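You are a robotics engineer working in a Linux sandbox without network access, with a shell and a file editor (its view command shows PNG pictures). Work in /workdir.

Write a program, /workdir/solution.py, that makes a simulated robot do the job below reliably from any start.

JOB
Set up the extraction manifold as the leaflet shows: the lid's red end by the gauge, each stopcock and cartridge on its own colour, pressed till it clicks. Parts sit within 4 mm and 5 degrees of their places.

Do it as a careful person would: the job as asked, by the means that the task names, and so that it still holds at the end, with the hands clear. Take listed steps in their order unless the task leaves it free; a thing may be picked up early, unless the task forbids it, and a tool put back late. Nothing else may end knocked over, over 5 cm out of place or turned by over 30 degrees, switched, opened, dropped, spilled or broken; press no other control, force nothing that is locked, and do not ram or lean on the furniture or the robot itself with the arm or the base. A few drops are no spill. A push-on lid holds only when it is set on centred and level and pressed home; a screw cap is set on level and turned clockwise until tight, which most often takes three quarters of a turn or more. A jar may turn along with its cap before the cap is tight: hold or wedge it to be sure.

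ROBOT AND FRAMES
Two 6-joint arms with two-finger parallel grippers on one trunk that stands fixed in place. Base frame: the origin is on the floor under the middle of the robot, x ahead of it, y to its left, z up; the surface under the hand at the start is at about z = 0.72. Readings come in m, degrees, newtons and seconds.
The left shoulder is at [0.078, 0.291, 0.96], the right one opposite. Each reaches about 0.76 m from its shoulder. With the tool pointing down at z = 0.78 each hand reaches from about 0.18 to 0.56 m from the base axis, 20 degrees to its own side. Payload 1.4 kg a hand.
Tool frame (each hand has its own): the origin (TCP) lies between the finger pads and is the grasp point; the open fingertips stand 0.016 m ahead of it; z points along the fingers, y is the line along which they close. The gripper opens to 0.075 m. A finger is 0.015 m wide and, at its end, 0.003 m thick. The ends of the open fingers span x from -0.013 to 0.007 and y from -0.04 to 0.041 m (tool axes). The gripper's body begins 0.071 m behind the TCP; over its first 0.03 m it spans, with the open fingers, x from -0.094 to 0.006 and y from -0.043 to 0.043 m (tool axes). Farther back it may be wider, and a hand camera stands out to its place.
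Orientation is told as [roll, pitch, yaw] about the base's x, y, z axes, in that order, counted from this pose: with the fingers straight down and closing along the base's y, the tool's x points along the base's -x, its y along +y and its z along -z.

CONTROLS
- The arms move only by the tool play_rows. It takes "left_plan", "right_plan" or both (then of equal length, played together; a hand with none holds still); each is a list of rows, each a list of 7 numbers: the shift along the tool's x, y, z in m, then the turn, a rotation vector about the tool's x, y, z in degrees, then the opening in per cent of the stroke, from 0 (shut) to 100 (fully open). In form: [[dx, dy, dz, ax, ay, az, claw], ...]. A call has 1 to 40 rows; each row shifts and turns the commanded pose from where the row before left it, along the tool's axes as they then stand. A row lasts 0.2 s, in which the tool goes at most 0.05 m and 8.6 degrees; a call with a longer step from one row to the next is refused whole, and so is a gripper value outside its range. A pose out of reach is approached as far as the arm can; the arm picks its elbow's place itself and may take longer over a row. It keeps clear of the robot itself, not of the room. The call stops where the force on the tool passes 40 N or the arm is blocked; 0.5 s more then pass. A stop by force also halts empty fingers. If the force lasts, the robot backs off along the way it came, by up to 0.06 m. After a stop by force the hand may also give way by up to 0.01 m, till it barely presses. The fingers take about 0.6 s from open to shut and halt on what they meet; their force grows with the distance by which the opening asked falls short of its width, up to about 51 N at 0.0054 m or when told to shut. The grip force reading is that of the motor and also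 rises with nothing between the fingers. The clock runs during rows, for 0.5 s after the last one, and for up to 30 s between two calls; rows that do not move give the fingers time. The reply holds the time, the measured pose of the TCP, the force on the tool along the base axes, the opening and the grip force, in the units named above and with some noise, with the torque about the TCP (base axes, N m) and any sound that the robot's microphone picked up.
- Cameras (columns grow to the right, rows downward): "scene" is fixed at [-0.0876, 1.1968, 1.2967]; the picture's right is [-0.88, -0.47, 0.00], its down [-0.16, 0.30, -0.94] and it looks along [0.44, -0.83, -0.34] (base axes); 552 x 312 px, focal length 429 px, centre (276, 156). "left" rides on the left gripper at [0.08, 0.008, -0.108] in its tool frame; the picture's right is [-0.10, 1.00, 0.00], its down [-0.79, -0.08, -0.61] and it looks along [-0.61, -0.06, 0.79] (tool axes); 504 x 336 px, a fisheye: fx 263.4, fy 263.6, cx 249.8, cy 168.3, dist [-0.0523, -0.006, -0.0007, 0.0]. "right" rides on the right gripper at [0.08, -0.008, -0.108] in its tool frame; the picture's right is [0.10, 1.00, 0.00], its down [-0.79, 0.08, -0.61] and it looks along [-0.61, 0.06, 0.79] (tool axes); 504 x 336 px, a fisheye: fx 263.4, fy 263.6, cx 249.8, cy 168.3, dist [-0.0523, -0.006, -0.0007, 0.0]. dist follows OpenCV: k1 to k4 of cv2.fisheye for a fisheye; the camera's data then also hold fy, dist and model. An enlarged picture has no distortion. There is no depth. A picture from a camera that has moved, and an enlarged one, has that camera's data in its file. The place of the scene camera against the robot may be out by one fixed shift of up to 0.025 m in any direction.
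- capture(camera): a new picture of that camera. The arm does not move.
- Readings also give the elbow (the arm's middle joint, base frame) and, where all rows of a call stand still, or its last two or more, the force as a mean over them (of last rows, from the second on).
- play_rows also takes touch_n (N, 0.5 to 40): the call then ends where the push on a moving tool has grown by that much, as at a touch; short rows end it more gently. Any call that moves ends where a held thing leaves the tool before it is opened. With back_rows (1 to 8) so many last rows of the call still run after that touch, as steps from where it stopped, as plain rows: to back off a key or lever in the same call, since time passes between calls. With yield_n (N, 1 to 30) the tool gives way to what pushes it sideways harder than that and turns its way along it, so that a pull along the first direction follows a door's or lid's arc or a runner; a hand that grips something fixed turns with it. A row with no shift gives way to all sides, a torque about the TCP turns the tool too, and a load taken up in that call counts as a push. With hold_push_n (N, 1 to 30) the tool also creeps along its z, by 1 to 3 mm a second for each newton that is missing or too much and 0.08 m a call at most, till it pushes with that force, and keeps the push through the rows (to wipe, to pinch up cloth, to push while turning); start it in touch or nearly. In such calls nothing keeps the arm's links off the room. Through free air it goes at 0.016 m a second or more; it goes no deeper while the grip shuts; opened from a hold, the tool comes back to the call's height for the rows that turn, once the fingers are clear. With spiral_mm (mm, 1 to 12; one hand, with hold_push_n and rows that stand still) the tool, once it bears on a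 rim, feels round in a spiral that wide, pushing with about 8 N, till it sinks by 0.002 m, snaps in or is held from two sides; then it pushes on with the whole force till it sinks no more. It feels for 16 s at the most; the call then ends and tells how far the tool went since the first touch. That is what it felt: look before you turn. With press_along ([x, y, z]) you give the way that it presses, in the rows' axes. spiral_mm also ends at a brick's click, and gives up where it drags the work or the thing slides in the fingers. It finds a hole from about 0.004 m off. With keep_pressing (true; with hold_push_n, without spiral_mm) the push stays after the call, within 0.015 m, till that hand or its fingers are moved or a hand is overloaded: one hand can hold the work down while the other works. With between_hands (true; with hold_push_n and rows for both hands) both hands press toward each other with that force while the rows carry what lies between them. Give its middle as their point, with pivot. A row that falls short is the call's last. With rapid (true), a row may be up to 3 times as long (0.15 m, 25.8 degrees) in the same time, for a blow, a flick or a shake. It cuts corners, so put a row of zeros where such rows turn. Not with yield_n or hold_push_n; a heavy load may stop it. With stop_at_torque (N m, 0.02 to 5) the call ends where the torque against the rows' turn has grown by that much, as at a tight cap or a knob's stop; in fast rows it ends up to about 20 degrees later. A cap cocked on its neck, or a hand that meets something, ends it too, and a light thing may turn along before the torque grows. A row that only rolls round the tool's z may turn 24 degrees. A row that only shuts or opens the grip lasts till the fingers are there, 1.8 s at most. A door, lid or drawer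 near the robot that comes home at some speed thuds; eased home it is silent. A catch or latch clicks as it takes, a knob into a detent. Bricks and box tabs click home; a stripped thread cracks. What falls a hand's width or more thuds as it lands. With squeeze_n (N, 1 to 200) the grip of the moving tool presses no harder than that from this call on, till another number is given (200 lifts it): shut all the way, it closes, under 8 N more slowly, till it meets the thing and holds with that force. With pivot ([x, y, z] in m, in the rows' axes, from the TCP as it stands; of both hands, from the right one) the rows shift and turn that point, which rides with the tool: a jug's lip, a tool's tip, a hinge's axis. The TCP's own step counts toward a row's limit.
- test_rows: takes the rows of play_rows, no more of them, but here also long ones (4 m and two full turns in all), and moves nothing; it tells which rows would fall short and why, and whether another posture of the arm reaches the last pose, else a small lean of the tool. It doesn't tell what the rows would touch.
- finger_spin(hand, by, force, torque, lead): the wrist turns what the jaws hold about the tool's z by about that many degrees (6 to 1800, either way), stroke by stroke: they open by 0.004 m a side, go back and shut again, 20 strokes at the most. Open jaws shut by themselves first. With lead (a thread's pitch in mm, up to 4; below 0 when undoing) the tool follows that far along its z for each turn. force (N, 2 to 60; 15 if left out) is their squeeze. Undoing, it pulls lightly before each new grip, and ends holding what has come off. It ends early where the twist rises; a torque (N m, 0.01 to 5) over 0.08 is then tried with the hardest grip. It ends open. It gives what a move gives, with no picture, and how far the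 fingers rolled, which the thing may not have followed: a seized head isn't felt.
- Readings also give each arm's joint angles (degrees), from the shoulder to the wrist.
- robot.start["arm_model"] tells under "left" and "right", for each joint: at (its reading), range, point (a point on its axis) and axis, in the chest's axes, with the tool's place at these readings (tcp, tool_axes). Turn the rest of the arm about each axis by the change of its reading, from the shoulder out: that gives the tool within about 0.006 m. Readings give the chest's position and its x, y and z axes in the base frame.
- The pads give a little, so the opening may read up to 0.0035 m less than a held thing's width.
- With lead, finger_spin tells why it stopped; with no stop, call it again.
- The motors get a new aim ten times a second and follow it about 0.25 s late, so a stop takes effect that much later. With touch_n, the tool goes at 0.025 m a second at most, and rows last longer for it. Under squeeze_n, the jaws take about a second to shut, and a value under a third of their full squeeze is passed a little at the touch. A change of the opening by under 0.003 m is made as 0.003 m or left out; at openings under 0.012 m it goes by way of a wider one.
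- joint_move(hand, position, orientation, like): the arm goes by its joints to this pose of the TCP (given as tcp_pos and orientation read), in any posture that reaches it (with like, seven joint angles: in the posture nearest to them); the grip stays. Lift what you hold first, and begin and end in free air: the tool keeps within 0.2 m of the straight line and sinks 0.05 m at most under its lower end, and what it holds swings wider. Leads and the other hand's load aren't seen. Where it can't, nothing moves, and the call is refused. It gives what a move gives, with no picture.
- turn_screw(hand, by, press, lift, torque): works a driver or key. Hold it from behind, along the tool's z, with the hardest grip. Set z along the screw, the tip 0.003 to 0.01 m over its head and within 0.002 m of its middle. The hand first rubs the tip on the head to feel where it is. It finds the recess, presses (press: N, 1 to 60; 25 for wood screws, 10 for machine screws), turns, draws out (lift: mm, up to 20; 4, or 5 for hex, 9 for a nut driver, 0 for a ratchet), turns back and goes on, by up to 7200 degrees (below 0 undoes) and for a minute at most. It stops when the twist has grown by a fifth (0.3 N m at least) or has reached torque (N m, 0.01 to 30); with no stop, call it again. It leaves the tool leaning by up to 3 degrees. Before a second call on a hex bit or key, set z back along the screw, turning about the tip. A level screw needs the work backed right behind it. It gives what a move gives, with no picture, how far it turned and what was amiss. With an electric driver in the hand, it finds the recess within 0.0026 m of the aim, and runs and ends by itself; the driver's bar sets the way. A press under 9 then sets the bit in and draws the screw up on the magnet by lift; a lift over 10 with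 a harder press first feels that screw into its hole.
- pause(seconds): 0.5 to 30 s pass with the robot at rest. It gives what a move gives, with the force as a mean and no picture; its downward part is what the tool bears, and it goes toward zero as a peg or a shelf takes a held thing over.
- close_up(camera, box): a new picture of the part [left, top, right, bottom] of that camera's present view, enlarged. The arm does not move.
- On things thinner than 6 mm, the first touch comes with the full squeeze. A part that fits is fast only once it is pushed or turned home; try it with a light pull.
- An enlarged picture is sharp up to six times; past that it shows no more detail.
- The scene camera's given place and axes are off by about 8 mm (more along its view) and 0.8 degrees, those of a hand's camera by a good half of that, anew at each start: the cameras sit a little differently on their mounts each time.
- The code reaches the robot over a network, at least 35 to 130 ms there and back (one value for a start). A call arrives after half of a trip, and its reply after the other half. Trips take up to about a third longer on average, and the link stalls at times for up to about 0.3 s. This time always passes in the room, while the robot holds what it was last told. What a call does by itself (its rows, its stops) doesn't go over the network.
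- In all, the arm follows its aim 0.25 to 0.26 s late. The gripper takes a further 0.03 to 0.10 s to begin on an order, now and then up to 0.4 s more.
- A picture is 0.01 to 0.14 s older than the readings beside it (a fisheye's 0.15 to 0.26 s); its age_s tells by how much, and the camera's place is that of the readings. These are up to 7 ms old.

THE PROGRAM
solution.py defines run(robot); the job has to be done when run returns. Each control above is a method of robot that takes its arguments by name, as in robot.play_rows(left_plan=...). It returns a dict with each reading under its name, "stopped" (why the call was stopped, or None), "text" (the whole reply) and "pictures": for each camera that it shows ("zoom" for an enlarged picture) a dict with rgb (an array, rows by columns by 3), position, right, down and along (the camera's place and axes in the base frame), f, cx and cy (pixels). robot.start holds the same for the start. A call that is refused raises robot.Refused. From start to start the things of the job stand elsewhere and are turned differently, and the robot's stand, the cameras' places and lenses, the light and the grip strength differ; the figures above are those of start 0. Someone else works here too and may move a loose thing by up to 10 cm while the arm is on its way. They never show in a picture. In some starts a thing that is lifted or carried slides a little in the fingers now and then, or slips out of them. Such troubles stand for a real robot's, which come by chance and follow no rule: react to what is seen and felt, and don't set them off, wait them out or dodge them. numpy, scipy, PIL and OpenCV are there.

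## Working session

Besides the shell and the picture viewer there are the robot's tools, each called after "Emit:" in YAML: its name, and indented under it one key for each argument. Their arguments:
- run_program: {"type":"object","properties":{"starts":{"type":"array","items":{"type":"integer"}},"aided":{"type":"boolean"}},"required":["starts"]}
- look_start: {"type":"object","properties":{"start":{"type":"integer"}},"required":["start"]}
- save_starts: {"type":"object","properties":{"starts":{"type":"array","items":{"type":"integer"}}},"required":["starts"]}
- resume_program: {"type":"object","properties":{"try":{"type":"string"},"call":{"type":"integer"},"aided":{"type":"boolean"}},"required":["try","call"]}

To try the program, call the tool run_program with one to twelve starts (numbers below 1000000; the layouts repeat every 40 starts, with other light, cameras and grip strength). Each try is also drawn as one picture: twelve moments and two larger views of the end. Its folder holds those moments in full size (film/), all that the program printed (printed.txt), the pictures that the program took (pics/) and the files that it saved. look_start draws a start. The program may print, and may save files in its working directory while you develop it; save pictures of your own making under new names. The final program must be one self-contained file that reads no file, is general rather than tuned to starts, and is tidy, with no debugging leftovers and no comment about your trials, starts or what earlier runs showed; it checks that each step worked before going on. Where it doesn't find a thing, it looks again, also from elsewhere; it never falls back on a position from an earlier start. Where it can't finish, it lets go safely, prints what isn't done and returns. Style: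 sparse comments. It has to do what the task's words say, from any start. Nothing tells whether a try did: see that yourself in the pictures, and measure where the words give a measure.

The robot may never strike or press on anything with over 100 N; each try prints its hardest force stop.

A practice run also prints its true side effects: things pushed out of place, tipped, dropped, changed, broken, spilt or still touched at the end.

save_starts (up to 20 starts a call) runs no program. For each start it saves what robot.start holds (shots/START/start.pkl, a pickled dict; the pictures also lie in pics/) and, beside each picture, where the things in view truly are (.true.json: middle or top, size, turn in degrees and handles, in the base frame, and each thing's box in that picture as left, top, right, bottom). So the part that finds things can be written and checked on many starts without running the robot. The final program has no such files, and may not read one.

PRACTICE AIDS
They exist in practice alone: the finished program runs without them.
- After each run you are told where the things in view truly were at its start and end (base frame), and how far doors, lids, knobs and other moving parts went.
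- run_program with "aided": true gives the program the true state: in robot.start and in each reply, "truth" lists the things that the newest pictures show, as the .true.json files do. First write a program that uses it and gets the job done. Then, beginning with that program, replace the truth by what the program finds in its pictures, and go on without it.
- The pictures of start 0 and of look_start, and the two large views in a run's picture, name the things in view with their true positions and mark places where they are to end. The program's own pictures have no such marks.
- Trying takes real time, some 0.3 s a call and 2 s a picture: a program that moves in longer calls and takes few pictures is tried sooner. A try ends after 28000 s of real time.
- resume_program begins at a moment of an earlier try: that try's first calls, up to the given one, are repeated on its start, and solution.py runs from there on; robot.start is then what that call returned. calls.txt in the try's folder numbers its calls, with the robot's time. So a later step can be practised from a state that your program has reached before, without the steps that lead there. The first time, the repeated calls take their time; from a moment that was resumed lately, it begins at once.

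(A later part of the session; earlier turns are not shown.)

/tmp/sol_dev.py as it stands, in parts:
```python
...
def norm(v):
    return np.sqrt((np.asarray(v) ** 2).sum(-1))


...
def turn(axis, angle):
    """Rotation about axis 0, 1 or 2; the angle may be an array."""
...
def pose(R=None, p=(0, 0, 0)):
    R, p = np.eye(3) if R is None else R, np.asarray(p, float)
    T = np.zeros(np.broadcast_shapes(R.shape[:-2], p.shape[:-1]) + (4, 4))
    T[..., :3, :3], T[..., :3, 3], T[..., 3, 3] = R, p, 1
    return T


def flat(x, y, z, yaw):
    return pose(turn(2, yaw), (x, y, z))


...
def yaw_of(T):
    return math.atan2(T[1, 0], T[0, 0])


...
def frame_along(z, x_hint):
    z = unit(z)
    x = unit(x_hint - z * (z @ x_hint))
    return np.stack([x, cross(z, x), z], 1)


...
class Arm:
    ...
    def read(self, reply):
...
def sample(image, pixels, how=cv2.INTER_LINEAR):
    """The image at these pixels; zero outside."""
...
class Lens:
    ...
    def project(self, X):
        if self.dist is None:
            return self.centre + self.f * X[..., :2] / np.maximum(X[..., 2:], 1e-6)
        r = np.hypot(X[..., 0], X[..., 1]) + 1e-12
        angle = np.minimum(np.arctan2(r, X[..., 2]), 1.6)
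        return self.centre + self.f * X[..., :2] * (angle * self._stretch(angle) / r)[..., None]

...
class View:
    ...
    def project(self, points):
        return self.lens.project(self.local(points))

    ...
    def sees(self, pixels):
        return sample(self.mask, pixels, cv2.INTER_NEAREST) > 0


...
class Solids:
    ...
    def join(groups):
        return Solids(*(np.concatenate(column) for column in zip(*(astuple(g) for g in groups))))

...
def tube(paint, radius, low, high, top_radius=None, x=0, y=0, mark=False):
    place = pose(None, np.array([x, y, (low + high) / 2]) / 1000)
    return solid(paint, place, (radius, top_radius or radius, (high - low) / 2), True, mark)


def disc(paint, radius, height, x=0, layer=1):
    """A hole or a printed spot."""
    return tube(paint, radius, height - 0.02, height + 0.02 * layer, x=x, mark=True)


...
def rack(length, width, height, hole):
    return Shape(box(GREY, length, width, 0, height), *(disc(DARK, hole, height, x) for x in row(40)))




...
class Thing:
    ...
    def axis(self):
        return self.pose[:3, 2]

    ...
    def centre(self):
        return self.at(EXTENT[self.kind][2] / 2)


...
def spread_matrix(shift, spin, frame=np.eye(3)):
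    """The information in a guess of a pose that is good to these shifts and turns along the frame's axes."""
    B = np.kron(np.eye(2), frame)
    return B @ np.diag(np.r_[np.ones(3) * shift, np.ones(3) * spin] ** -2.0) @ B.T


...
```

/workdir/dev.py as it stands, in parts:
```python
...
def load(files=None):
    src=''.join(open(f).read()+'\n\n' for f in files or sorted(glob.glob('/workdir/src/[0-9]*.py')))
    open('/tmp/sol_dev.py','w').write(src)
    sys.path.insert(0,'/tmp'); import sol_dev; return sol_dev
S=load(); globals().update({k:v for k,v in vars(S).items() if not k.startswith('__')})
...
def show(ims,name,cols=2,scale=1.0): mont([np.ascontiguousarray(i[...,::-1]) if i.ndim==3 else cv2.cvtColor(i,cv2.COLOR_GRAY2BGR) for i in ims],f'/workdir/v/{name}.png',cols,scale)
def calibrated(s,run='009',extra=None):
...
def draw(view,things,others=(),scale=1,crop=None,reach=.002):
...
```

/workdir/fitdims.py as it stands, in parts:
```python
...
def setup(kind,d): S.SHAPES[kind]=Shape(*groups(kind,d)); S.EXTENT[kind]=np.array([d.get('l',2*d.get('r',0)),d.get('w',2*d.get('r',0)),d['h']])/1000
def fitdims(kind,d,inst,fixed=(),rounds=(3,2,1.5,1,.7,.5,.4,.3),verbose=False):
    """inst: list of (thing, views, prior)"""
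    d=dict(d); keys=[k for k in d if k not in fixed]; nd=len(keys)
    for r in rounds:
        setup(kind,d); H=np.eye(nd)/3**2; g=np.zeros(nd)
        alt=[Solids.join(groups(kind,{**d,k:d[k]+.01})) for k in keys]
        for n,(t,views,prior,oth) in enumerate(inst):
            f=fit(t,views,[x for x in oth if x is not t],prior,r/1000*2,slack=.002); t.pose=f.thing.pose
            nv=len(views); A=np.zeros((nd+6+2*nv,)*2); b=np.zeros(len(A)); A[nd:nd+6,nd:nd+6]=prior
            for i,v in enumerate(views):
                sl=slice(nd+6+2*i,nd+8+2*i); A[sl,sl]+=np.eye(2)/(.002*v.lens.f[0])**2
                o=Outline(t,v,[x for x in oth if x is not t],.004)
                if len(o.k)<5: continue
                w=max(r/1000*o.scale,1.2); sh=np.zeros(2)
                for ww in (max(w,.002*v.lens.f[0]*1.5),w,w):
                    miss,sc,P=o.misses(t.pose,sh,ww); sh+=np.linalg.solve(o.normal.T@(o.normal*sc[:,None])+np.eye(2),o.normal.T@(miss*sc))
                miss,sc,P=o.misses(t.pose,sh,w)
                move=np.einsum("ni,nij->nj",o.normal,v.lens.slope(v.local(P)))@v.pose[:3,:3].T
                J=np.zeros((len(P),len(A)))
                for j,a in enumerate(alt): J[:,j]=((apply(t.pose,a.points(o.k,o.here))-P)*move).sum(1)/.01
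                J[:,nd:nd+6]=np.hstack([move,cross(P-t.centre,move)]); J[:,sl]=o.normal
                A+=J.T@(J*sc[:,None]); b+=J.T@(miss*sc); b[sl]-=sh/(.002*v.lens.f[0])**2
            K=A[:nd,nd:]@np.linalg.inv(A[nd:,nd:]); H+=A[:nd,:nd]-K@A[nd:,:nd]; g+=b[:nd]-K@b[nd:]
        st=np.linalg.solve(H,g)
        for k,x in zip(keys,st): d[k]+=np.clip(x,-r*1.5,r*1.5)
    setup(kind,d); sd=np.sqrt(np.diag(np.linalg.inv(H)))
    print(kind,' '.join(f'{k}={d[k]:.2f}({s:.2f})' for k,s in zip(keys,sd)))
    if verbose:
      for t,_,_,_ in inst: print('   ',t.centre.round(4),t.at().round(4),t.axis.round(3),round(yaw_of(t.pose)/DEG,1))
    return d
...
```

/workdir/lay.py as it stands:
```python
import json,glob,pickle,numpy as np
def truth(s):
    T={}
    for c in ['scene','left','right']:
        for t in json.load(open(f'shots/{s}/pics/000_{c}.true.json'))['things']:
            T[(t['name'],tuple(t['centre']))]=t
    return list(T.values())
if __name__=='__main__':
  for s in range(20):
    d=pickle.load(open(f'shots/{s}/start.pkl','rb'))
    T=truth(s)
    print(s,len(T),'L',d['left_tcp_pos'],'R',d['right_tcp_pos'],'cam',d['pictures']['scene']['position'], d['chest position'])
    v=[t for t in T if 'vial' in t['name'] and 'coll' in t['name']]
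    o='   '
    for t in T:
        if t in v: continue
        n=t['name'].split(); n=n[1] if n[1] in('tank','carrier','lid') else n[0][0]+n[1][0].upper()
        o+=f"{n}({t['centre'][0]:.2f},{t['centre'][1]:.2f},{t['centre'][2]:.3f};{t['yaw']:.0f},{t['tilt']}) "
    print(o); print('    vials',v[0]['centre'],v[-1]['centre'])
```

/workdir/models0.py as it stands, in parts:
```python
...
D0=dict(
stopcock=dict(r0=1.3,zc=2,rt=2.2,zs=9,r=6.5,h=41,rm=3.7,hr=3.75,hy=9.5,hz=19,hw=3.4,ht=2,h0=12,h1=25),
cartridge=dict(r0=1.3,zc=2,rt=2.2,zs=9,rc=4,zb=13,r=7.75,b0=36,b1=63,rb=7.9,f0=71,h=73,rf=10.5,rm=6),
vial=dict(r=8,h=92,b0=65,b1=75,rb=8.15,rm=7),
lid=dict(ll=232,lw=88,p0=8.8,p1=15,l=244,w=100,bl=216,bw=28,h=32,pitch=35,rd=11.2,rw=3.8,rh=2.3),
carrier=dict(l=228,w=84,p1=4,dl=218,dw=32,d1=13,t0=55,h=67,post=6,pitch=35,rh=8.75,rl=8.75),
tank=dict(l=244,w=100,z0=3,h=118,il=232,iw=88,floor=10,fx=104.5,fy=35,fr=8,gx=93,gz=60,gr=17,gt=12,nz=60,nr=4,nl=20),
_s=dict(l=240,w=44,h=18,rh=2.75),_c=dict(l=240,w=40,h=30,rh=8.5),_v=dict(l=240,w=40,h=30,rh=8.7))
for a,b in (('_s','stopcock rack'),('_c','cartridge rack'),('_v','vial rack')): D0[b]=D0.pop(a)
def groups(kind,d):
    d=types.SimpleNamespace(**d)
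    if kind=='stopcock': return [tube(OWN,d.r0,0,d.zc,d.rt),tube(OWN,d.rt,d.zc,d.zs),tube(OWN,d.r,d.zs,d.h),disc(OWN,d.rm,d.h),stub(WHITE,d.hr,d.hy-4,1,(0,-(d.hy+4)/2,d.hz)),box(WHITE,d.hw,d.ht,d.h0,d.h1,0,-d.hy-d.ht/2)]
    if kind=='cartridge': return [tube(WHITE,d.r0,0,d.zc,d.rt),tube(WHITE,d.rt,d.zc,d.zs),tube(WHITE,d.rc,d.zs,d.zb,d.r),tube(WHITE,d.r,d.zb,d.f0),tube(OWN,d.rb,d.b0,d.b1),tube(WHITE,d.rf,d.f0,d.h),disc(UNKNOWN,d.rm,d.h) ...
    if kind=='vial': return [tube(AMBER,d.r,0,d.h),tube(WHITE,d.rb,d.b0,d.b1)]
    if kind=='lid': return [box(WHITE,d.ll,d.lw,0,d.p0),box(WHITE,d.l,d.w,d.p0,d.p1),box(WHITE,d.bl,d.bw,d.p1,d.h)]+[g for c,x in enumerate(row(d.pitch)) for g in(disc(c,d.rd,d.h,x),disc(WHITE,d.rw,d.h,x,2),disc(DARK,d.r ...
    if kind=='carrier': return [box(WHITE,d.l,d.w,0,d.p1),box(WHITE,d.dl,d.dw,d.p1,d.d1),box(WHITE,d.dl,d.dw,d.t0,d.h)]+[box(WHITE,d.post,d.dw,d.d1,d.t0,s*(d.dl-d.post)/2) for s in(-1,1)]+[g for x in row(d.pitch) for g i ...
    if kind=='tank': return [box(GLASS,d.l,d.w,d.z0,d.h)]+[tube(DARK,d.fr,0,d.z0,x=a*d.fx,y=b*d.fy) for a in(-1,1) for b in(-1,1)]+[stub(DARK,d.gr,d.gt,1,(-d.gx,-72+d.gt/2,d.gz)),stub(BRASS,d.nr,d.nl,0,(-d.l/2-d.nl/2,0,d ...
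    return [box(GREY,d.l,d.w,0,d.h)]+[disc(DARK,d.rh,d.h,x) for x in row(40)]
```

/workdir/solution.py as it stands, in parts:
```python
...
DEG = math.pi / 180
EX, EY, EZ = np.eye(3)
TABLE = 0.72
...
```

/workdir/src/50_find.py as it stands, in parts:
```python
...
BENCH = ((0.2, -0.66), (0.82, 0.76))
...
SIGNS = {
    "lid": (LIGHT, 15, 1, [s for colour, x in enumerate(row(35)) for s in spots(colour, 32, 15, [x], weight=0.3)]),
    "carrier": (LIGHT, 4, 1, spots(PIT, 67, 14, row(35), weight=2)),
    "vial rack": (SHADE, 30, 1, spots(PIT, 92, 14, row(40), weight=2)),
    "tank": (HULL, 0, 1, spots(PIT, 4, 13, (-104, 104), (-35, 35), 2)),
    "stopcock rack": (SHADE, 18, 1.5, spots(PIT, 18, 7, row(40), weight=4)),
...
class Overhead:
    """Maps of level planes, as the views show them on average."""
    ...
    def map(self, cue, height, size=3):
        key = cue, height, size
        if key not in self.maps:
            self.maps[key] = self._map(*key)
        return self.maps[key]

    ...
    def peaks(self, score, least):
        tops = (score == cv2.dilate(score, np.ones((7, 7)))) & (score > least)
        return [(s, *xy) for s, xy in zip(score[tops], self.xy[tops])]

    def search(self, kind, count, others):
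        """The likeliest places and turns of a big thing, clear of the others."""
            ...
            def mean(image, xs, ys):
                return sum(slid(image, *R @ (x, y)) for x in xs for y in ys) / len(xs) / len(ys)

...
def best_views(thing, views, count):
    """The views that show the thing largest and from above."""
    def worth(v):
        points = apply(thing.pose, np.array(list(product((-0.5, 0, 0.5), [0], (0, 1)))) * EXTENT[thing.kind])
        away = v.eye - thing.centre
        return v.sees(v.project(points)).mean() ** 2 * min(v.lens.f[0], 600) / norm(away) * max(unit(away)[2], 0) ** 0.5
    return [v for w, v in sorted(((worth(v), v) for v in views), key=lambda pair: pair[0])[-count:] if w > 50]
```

View /workdir/v/d.png

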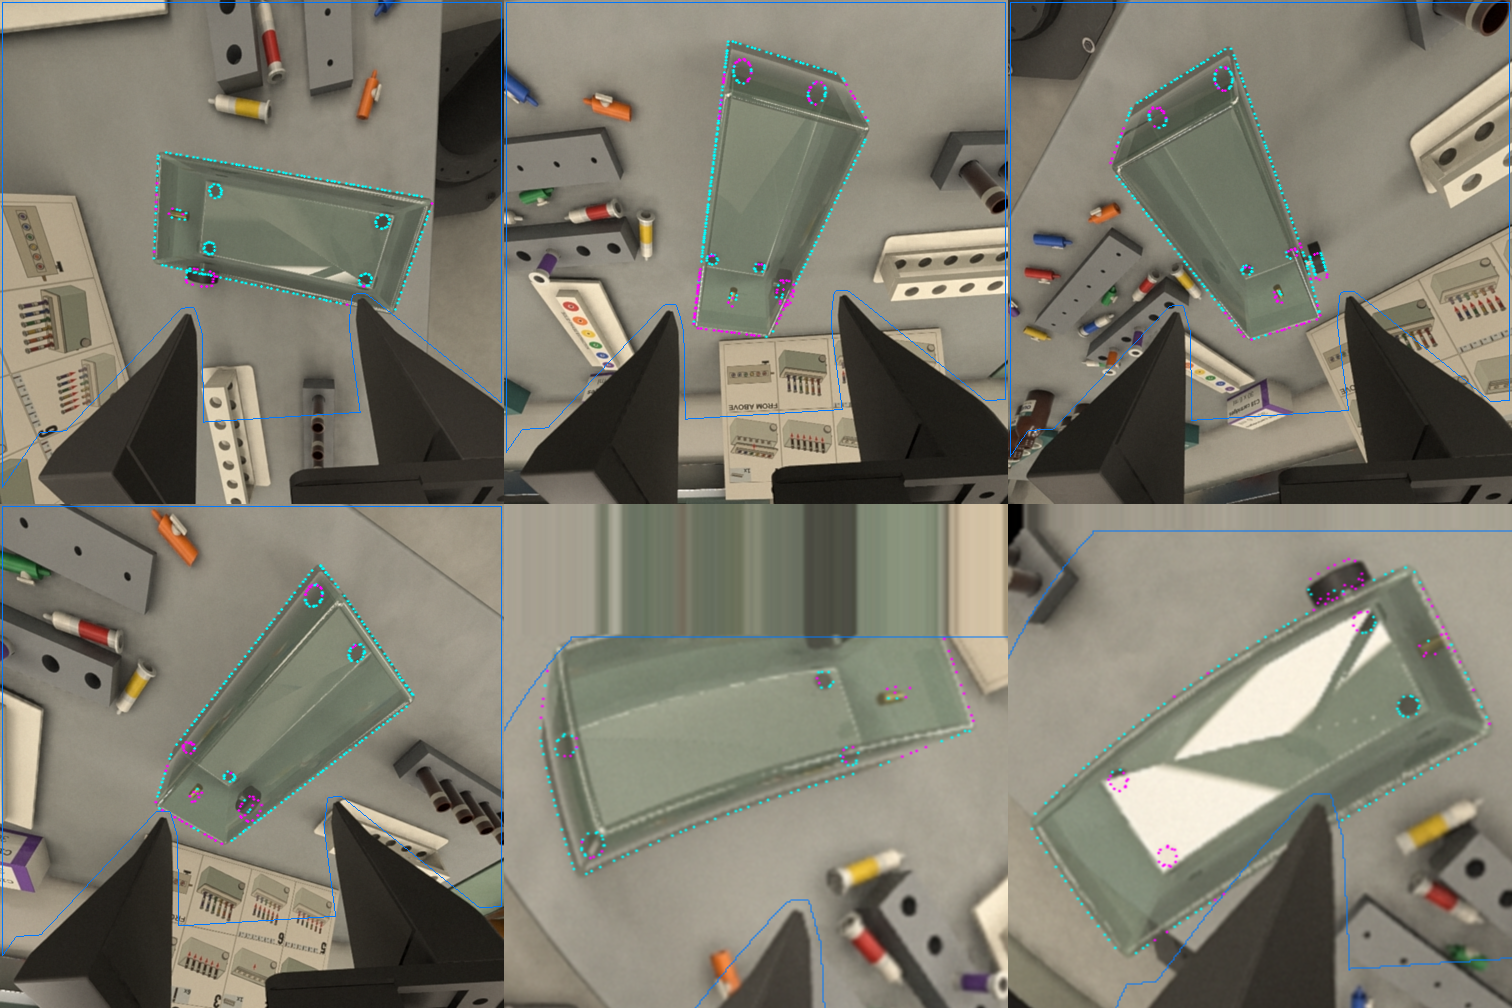

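```bash
cd /workdir && python3 - <<'EOF'
s=open('models0.py').read()
s=s.replace("carrier=dict(l=228,w=84,p1=4,dl=218,dw=32,d1=13,t0=55,h=67,post=6,pitch=35,rh=8.75,rl=8.75)","carrier=dict(l=228,w=84,p1=4,dl=220,dw=32,d1=12.5,t0=55,h=67,post=7,pitch=35,rh=8.45,rl=8.45)")
s=s.replace("tank=dict(l=244,w=100,z0=3,h=118,il=232,iw=88,floor=10,fx=104.5,fy=35,fr=8,gx=93,gz=60,gr=17,gt=12,nz=60,nr=4,nl=20)","tank=dict(l=242.5,w=99.5,z0=3,h=115.5,il=232,iw=88,floor=10,fx=104.5,fy=35,fr=7.8,gx=92.5,gz=58,gr=16.5,gt=14,nz=49,nr=4.5,nl=20)")
s=s.replace("_s=dict(l=240,w=44,h=18,rh=2.75),_c=dict(l=240,w=40,h=30,rh=8.5),_v=dict(l=240,w=40,h=30,rh=8.7)","_s=dict(l=236,w=44,h=18,rh=2.7),_c=dict(l=236,w=44,h=32,rh=7.7),_v=dict(l=236,w=44,h=32,rh=8.8)")
s=s.replace("rd=11.2,rw=3.8","rd=11,rw=3.9").replace("r=7.75,b0=36,b1=63,rb=7.9","r=7.2,b0=36,b1=63,rb=7.35")
open('models0.py','w').write(s)
EOF
cat >> src/50_find.py <<'EOF'


def best_fit(guesses, views, others, prior, reach, count=4):
    fits = [fit(g, best_views(g, views, count), others, prior(g), reach) for g in guesses]
    return max(fits, key=lambda f: f.quality, default=None)


def on_bench(thing):
    return spread_matrix((0.02, 0.02, 0.003), (0.002, 0.002, 0.2))


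def upright(thing):
    return spread_matrix((0.003, 0.003, 0.001), (0.03, 0.03, 1))


def lying(thing):
    return spread_matrix((0.001, 0.01, 0.01), (0.3, 0.01, 0.6), frame_along(thing.axis, EZ))


def find_big(kind, overhead, others):
    guesses = [Thing(kind, place) for _, place in overhead.search(kind, 5 if "rack" in kind else 2, others)]
    found = best_fit(guesses, overhead.views, others, on_bench, 0.008, 6)
    if found and kind == "tank":
        def gauge_light(tank):
            gauge = tank.at(*GAUGE)
            return np.mean([sample(v.balanced, v.project(gauge)).mean() for v in overhead.views if v.sees(v.project(gauge))] + [1])
        tank = min(found.thing, replace(found.thing, pose=found.thing.pose @ flat(0, 0, 0, math.pi)), key=gauge_light)
        found = best_fit([tank], overhead.views, others, on_bench, 0.004, 8)
    return found


def laid(kind, colour, x, y, yaw, roll, floor):
    """A part on its side, with the middle of its colour at x and y."""
    middle, height, slope = LYING[kind]
    R = turn(2, yaw) @ turn(1, math.pi / 2 - slope) @ turn(2, roll - math.pi / 2)
    return Thing(kind, pose(R, (x, y, floor + height) - R[:, 2] * middle), colour)


def find_lying(kinds, colour, overhead, others, floor=TABLE):
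    """Fits of parts to the patches of this colour that no known thing accounts for."""
    patches = overhead.map(colour, round(1000 * (floor - TABLE)) + 9)
    found = []
    for _, x, y in sorted(overhead.peaks(cv2.GaussianBlur(patches, (0, 0), 2), 0.3), reverse=True)[:4]:
        near = (norm(overhead.xy - (x, y)) < 0.024) * np.maximum(patches - 0.25, 0)
        points, weights = overhead.xy[near > 0], near[near > 0]
        x, y = np.average(points, 0, weights)
        long = np.linalg.eigh(np.cov(points.T, aweights=weights, ddof=0))[1][:, 1]
        guesses = [laid(kind, colour, x, y, math.atan2(long[1], long[0]) + flip, roll, floor) for kind in kinds
                   for flip in (0, math.pi) for roll in ((-1, 1) if kind == "stopcock" else (0,))]
        found.append(best_fit(guesses, overhead.views, others, lying, 0.005, 3))
    return found


def find_standing(kind, colour, overhead, rack, others):
    patches = overhead.map(colour, round(1000 * (SEAT[kind] + LYING[kind][0])) + 4, 6)
    shown = {x: patches.flat[norm(overhead.xy - rack.at(x=x)[:2]).argmin()] for x in row(0.04)}
    guesses = [Thing(kind, rack.pose @ flat(x, 0, SEAT[kind], yaw), colour) for x in shown if shown[x] > 0.25
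               for yaw in ((0, math.pi) if kind == "stopcock" else (0,))]
    return [best_fit(guesses, overhead.views, others, upright, 0.003)] if guesses else []
EOF
cat >> fitdims.py <<'EOF'
S.GAUGE=(.058,-.0925,-.065)
S.LYING={'stopcock':(.025,.0065,0),'cartridge':(.0495,.0092,3*DEG),'vial':(.04,.008,0)}
S.SEAT={'stopcock':.009,'cartridge':.007,'vial':.007}
EOF
cat > t34.py <<'EOF'
from fitdims import *
import lay
C={}
for s in map(int,sys.argv[1:]):
    A,V,pts=calibrated(s); t0=time.process_time(); O=Overhead(V,BENCH); th={}
    for kind in SIGNS: th[kind]=find_big(kind,O,list(th.values())).thing
    T={t['name']:t for t in lay.truth(s)}
    print(s,'tank yaw',round(yaw_of(th['tank'].pose)/DEG),T['vacuum tank']['yaw'],round(time.process_time()-t0,1),np.array([t.pose[2,3]-.72 for t in th.values()])*1000)
    big=list(th.values())
    for c in range(6):
        fs=find_lying(('stopcock','cartridge'),c,O,big)
        for k in('stopcock','cartridge'): fs+=find_standing(k,c,O,th[k+' rack'],big)
        tr=T.get(COLOURS[c]+' stopcock')
        print('  ',COLOURS[c][:3],tr and (tr['centre'][:2],tr['tilt']),' '.join(f"{f.thing.kind[0]}{'^' if f.thing.axis[2]>.7 else '_'}({f.thing.centre[0]:.3f},{f.thing.centre[1]:.3f}){f.quality:.2f}" for f in sorted(fs,key=lambda f:-f.quality)))
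        for k in('stopcock','cartridge'):
            b=max([f for f in fs if f.thing.kind==k],key=lambda f:f.quality,default=None)
            if b: th[k,c]=b.thing
    print('   cpu',round(time.process_time()-t0,1))
    pickle.dump({k:(t.kind,t.pose,t.colour) for k,t in th.items()},open(f'/tmp/all{s}.pkl','wb'))
EOF
python3 t34.py 0 3 4
```

```text
0 tank yaw 1 0.0 5.7 [-1.082 -1.744  0.211 -0.588 -0.113  0.745]
   red ([0.407, -0.112], 90) c^(0.459,-0.027)0.77 s_(0.402,-0.111)0.63 s_(0.734,-0.186)0.25
   ora ([0.329, 0.094], 90) c_(0.491,-0.299)0.78 s_(0.321,0.091)0.62 c_(0.615,-0.566)0.16 s_(0.628,-0.595)0.13
   yel ([0.386, -0.321], 90) c^(0.459,0.013)0.78 s_(0.378,-0.317)0.62
   gre ([0.365, -0.105], 0) c_(0.452,-0.298)0.77 s^(0.362,-0.104)0.57
   blu ([0.302, -0.007], 90) s_(0.297,-0.006)0.71 c^(0.462,-0.106)0.68 c_(0.629,-0.095)0.27
   pur ([0.413, -0.228], 90) c^(0.461,-0.066)0.70 s_(0.408,-0.228)0.62 s_(0.812,-0.260)0.36 c_(0.799,-0.128)0.35 c_(0.789,-0.191)0.31
   cpu 8.1
3 tank yaw 161 162.0 6.2 [-3.043 -4.498 -2.733 -4.159 -1.503 -0.801]
   red ([0.32, -0.039], 90) s_(0.322,-0.042)0.74 c_(0.432,0.029)0.65 c_(0.588,-0.088)0.36 c_(0.349,-0.661)0.28
   ora ([0.327, 0.106], 90) c^(0.464,-0.113)0.79 s_(0.336,0.100)0.71 c_(0.627,-0.610)0.20 c_(0.586,-0.453)0.17 s_(0.617,-0.475)0.08
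   yel ([0.364, -0.187], 90) c_(0.476,0.081)0.71 s_(0.363,-0.190)0.64
   gre ([0.403, -0.012], 90) c_(0.482,-0.209)0.80 s_(0.404,-0.020)0.56
   blu ([0.308, 0.027], 90) c_(0.422,-0.094)0.74 s_(0.311,0.024)0.66
   pur ([0.307, -0.137], 90) c^(0.466,-0.033)0.80 s_(0.306,-0.142)0.69 c_(0.811,-0.073)0.36 c_(0.808,-0.160)0.35
   cpu 9.0
4 tank yaw 177 177.0 6.2 [-0.509 -0.77  -2.022 -1.419  0.817  0.913]
   red ([0.329, -0.2], 90) c^(0.451,-0.082)0.77 s_(0.317,-0.196)0.65
   ora ([0.401, -0.059], 90) c_(0.568,-0.266)0.78 s_(0.394,-0.056)0.65 c_(0.609,-0.585)0.19 c_(0.613,-0.592)0.13
   yel ([0.357, -0.303], 90) c_(0.457,0.022)0.71 s_(0.347,-0.302)0.67
   gre ([0.384, 0.022], 90) c_(0.576,-0.314)0.75 s_(0.376,0.023)0.59
   blu ([0.303, 0.025], 90) c^(0.452,-0.162)0.85 s_(0.294,0.025)0.72
   pur ([0.365, -0.185], 0) c_(0.413,-0.155)0.71 s^(0.358,-0.182)0.57 c_(0.799,-0.247)0.41 s_(0.788,-0.150)0.34 c_(0.806,-0.141)0.31
   cpu 8.8
```

```bash
cd /workdir && cat > t35.py <<'EOF'
from fitdims import *
W={}
for s in (0,3):
    A,V,pts,Z=calibrated(s,extra='005'); th={k:Thing(*v) for k,v in pickle.load(open(f'/tmp/all{s}.pkl','rb')).items()}
    for i,x in enumerate(row(.04)): th['vial',i]=Thing('vial',th['vial rack'].pose@flat(x,0,.007,0))
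    W[s]=(V,Z,th)
D=dict(D0)
LOOSE=spread_matrix([.004]*3,[.1,.1,.1])
def seen(t,Z): return [z for z in Z if z.sees(z.project([t.at(0),t.at(S.EXTENT[t.kind][2])])).all() and z.lens.f[0]/norm(z.eye-t.centre)>2000]
for kind,fx in (('stopcock',('h',)),('cartridge',('h',)),('vial',('h','rm'))):
    inst=[(t,best_views(t,V,3)+seen(t,Z),LOOSE,list(th.values())) for V,Z,th in W.values() for t in th.values() if t.kind==kind and seen(t,Z)]
    print([len(i[1]) for i in inst])
    D[kind]=fitdims(kind,D[kind],inst,fx,rounds=(1.5,1,.7,.5,.4,.3,.3),verbose=True)
    ims=[]
    for t,vs,_,oth in inst:
        z=max(vs[3:],key=lambda z:z.lens.f[0]/norm(z.eye-t.centre)); k=z.lens.f[0]/norm(z.eye-t.centre)*S.EXTENT[kind][2]
        f=fit(t,[z],[x for x in oth if x is not t],LOOSE,.002)
        ims.append(draw(z,[f.thing],[x for x in oth if x is not t],300/k,380,reach=.001))
    show(ims[:8],kind,4,1)
EOF
time python3 t35.py
```

```text
[9, 4, 9]
stopcock r0=1.29(0.07) zc=1.76(0.12) rt=2.35(0.02) zs=8.88(0.04) r=6.45(0.01) rm=3.72(0.01) hr=3.99(0.02) hy=9.56(0.03) hz=20.01(0.04) hw=3.30(0.03) ht=2.45(0.02) h0=13.21(0.05) h1=26.71(0.04)
    [ 0.403 -0.111  0.724] [ 0.39  -0.127  0.724] [ 0.621  0.784 -0.004] -38.1
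    [ 0.379 -0.318  0.726] [ 0.387 -0.299  0.726] [-0.356 -0.934 -0.012] 160.2
    [ 0.362 -0.103  0.748] [ 0.362 -0.103  0.728] [0.003 0.001 1.   ] -89.4
[7, 4, 7, 6, 7]
cartridge r0=1.35(0.08) zc=2.41(0.28) rt=2.38(0.04) zs=8.96(0.07) rc=4.01(0.07) zb=12.03(0.09) r=7.53(0.02) b0=34.98(3.00) b1=62.84(3.00) rb=7.41(3.00) f0=70.96(0.03) rf=10.53(0.02) rm=5.88(0.02)
    [ 0.463 -0.025  0.761] [ 0.462 -0.025  0.725] [0.003 0.    1.   ] 33.6
    [ 0.493 -0.299  0.727] [ 0.461 -0.316  0.725] [0.882 0.469 0.045] -62.2
    [0.462 0.015 0.761] [0.462 0.015 0.725] [ 0.002 -0.001  1.   ] 71.1
    [ 0.454 -0.298  0.727] [ 0.422 -0.316  0.726] [0.872 0.487 0.045] -62.3
    [ 0.463 -0.066  0.761] [ 0.463 -0.066  0.725] [ 0.004 -0.     1.   ] 53.6
[6, 6, 5]
vial r=7.79(0.02) b0=63.66(3.00) b1=70.88(3.00) rb=7.68(3.00)
    [0.428 0.485 0.769] [0.43  0.485 0.723] [-0.044  0.013  0.999] 113.6
    [0.43  0.527 0.768] [0.43  0.527 0.722] [ 0.004 -0.011  1.   ] 123.1
    [0.434 0.567 0.769] [0.435 0.568 0.723] [-0.018 -0.018  1.   ] 95.2
real	0m12.902s
user	0m13.250s
sys	0m0.640s
```

View /workdir/v/stopcock.png

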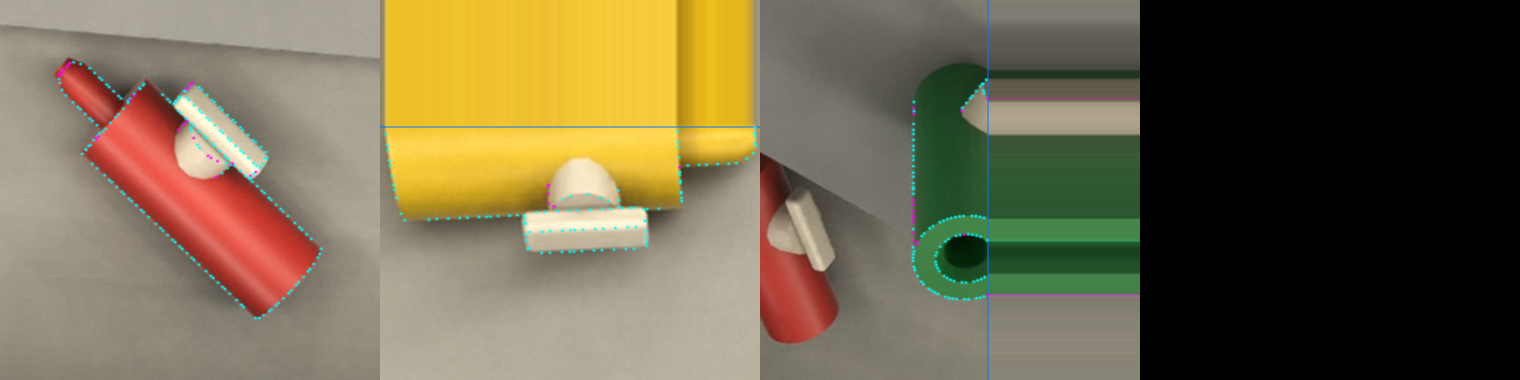

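View /workdir/v/cartridge.png

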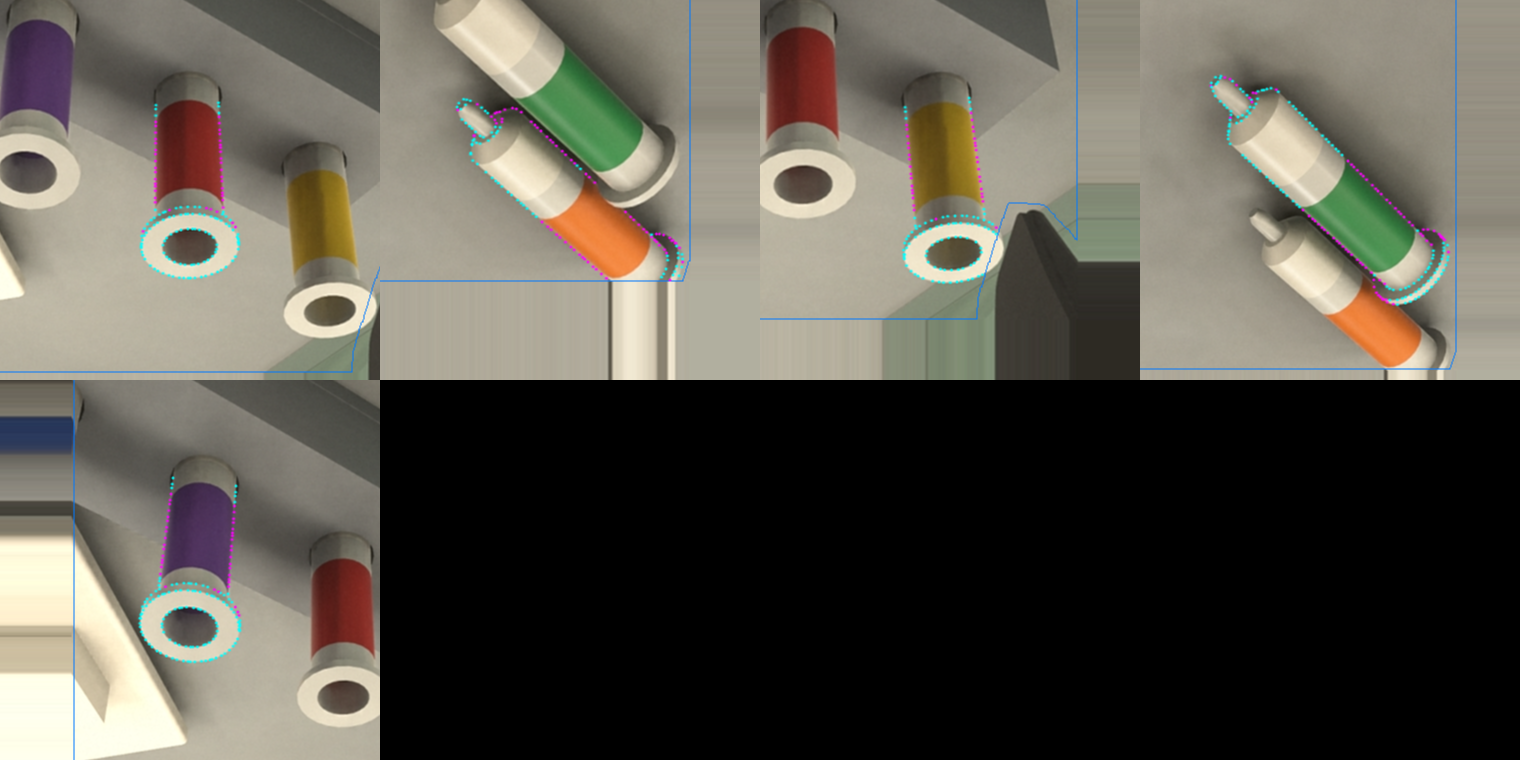

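View /workdir/v/vial.png

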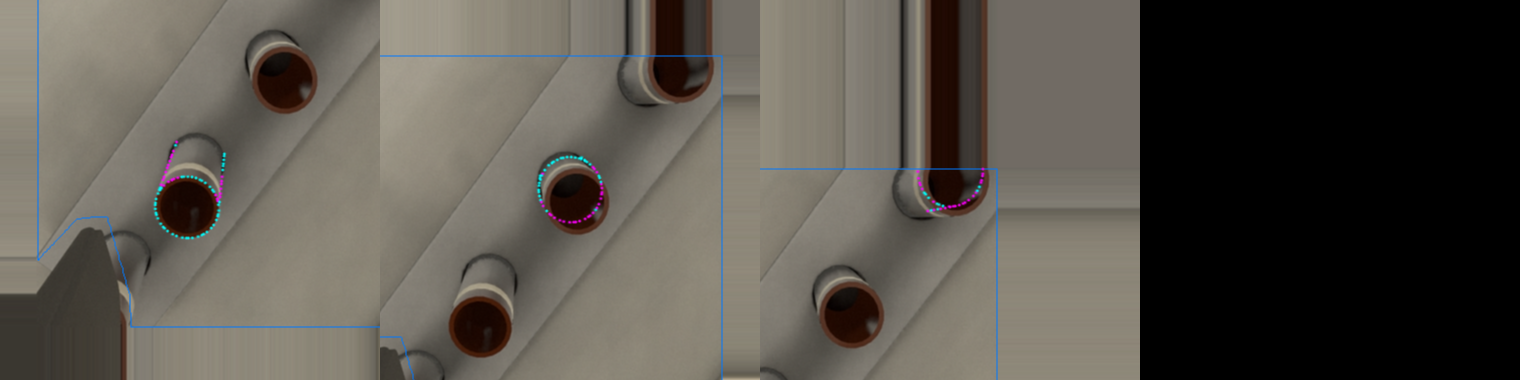

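```bash
cd /workdir && python3 - <<'EOF'
s=open('models0.py').read()
s=s.replace("tube(WHITE,d.r,d.zb,d.f0),tube(OWN,d.rb,d.b0,d.b1)","tube(WHITE,d.r,d.zb,d.b0),tube(OWN,d.r,d.b0,d.b1),tube(WHITE,d.r,d.b1,d.f0)")
s=s.replace("[tube(AMBER,d.r,0,d.h),tube(WHITE,d.rb,d.b0,d.b1)]","[tube(AMBER,d.r,0,d.b0),tube(WHITE,d.r,d.b0,d.b1),tube(AMBER,d.r,d.b1,d.h),disc(DARK,d.rm,d.h)]")
s=s.replace("zb=13,r=7.2","zb=12,r=7.5")
open('models0.py','w').write(s)
s=open('t35.py').read()
s=s.replace("('stopcock',('h',)),('cartridge',('h',)),('vial',('h','rm'))","('cartridge',('h','rb')),('vial',('h','rb'))").replace("verbose=True","verbose=False")
s=s.replace("and seen(t,Z)]","and (kind=='vial' or seen(t,Z))]").replace("best_views(t,V,3)+seen","best_views(t,V,3 if kind!='vial' else 9)+seen").replace("    ims=[]\n","    continue\n")
open('t35.py','w').write(s)
EOF
python3 t35.py; cat > t36.py <<'EOF'
from fitdims import *
A,V,pts,Z=calibrated(3,extra='005'); th={k:Thing(*v) for k,v in pickle.load(open(f'/tmp/all3.pkl','rb')).items()}
c=th['vial rack'].at(.05)
vs=sorted([v for v in V if v.sees(v.project(c))],key=lambda v:norm(v.eye-c))[:6]
show([cv2.resize(cv2.getRectSubPix(v.rgb,(160,160),tuple(v.project(c))),None,fx=3,fy=3,interpolation=cv2.INTER_CUBIC) for v in vs],'d',3)
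EOF
python3 t36.py
```

```text
[7, 4, 7, 6, 7]
cartridge r0=1.25(0.09) zc=2.04(0.23) rt=2.37(0.04) zs=8.86(0.07) rc=3.94(0.07) zb=11.85(0.09) r=7.47(0.01) b0=34.98(0.04) b1=62.85(0.03) f0=70.94(0.03) rf=10.51(0.02) rm=5.86(0.02)
[9, 9, 9, 9, 9, 7, 9, 12, 12, 11, 9, 9]
vial r=7.45(0.02) b0=68.21(0.21) b1=78.11(0.15) rm=6.55(0.04)
```

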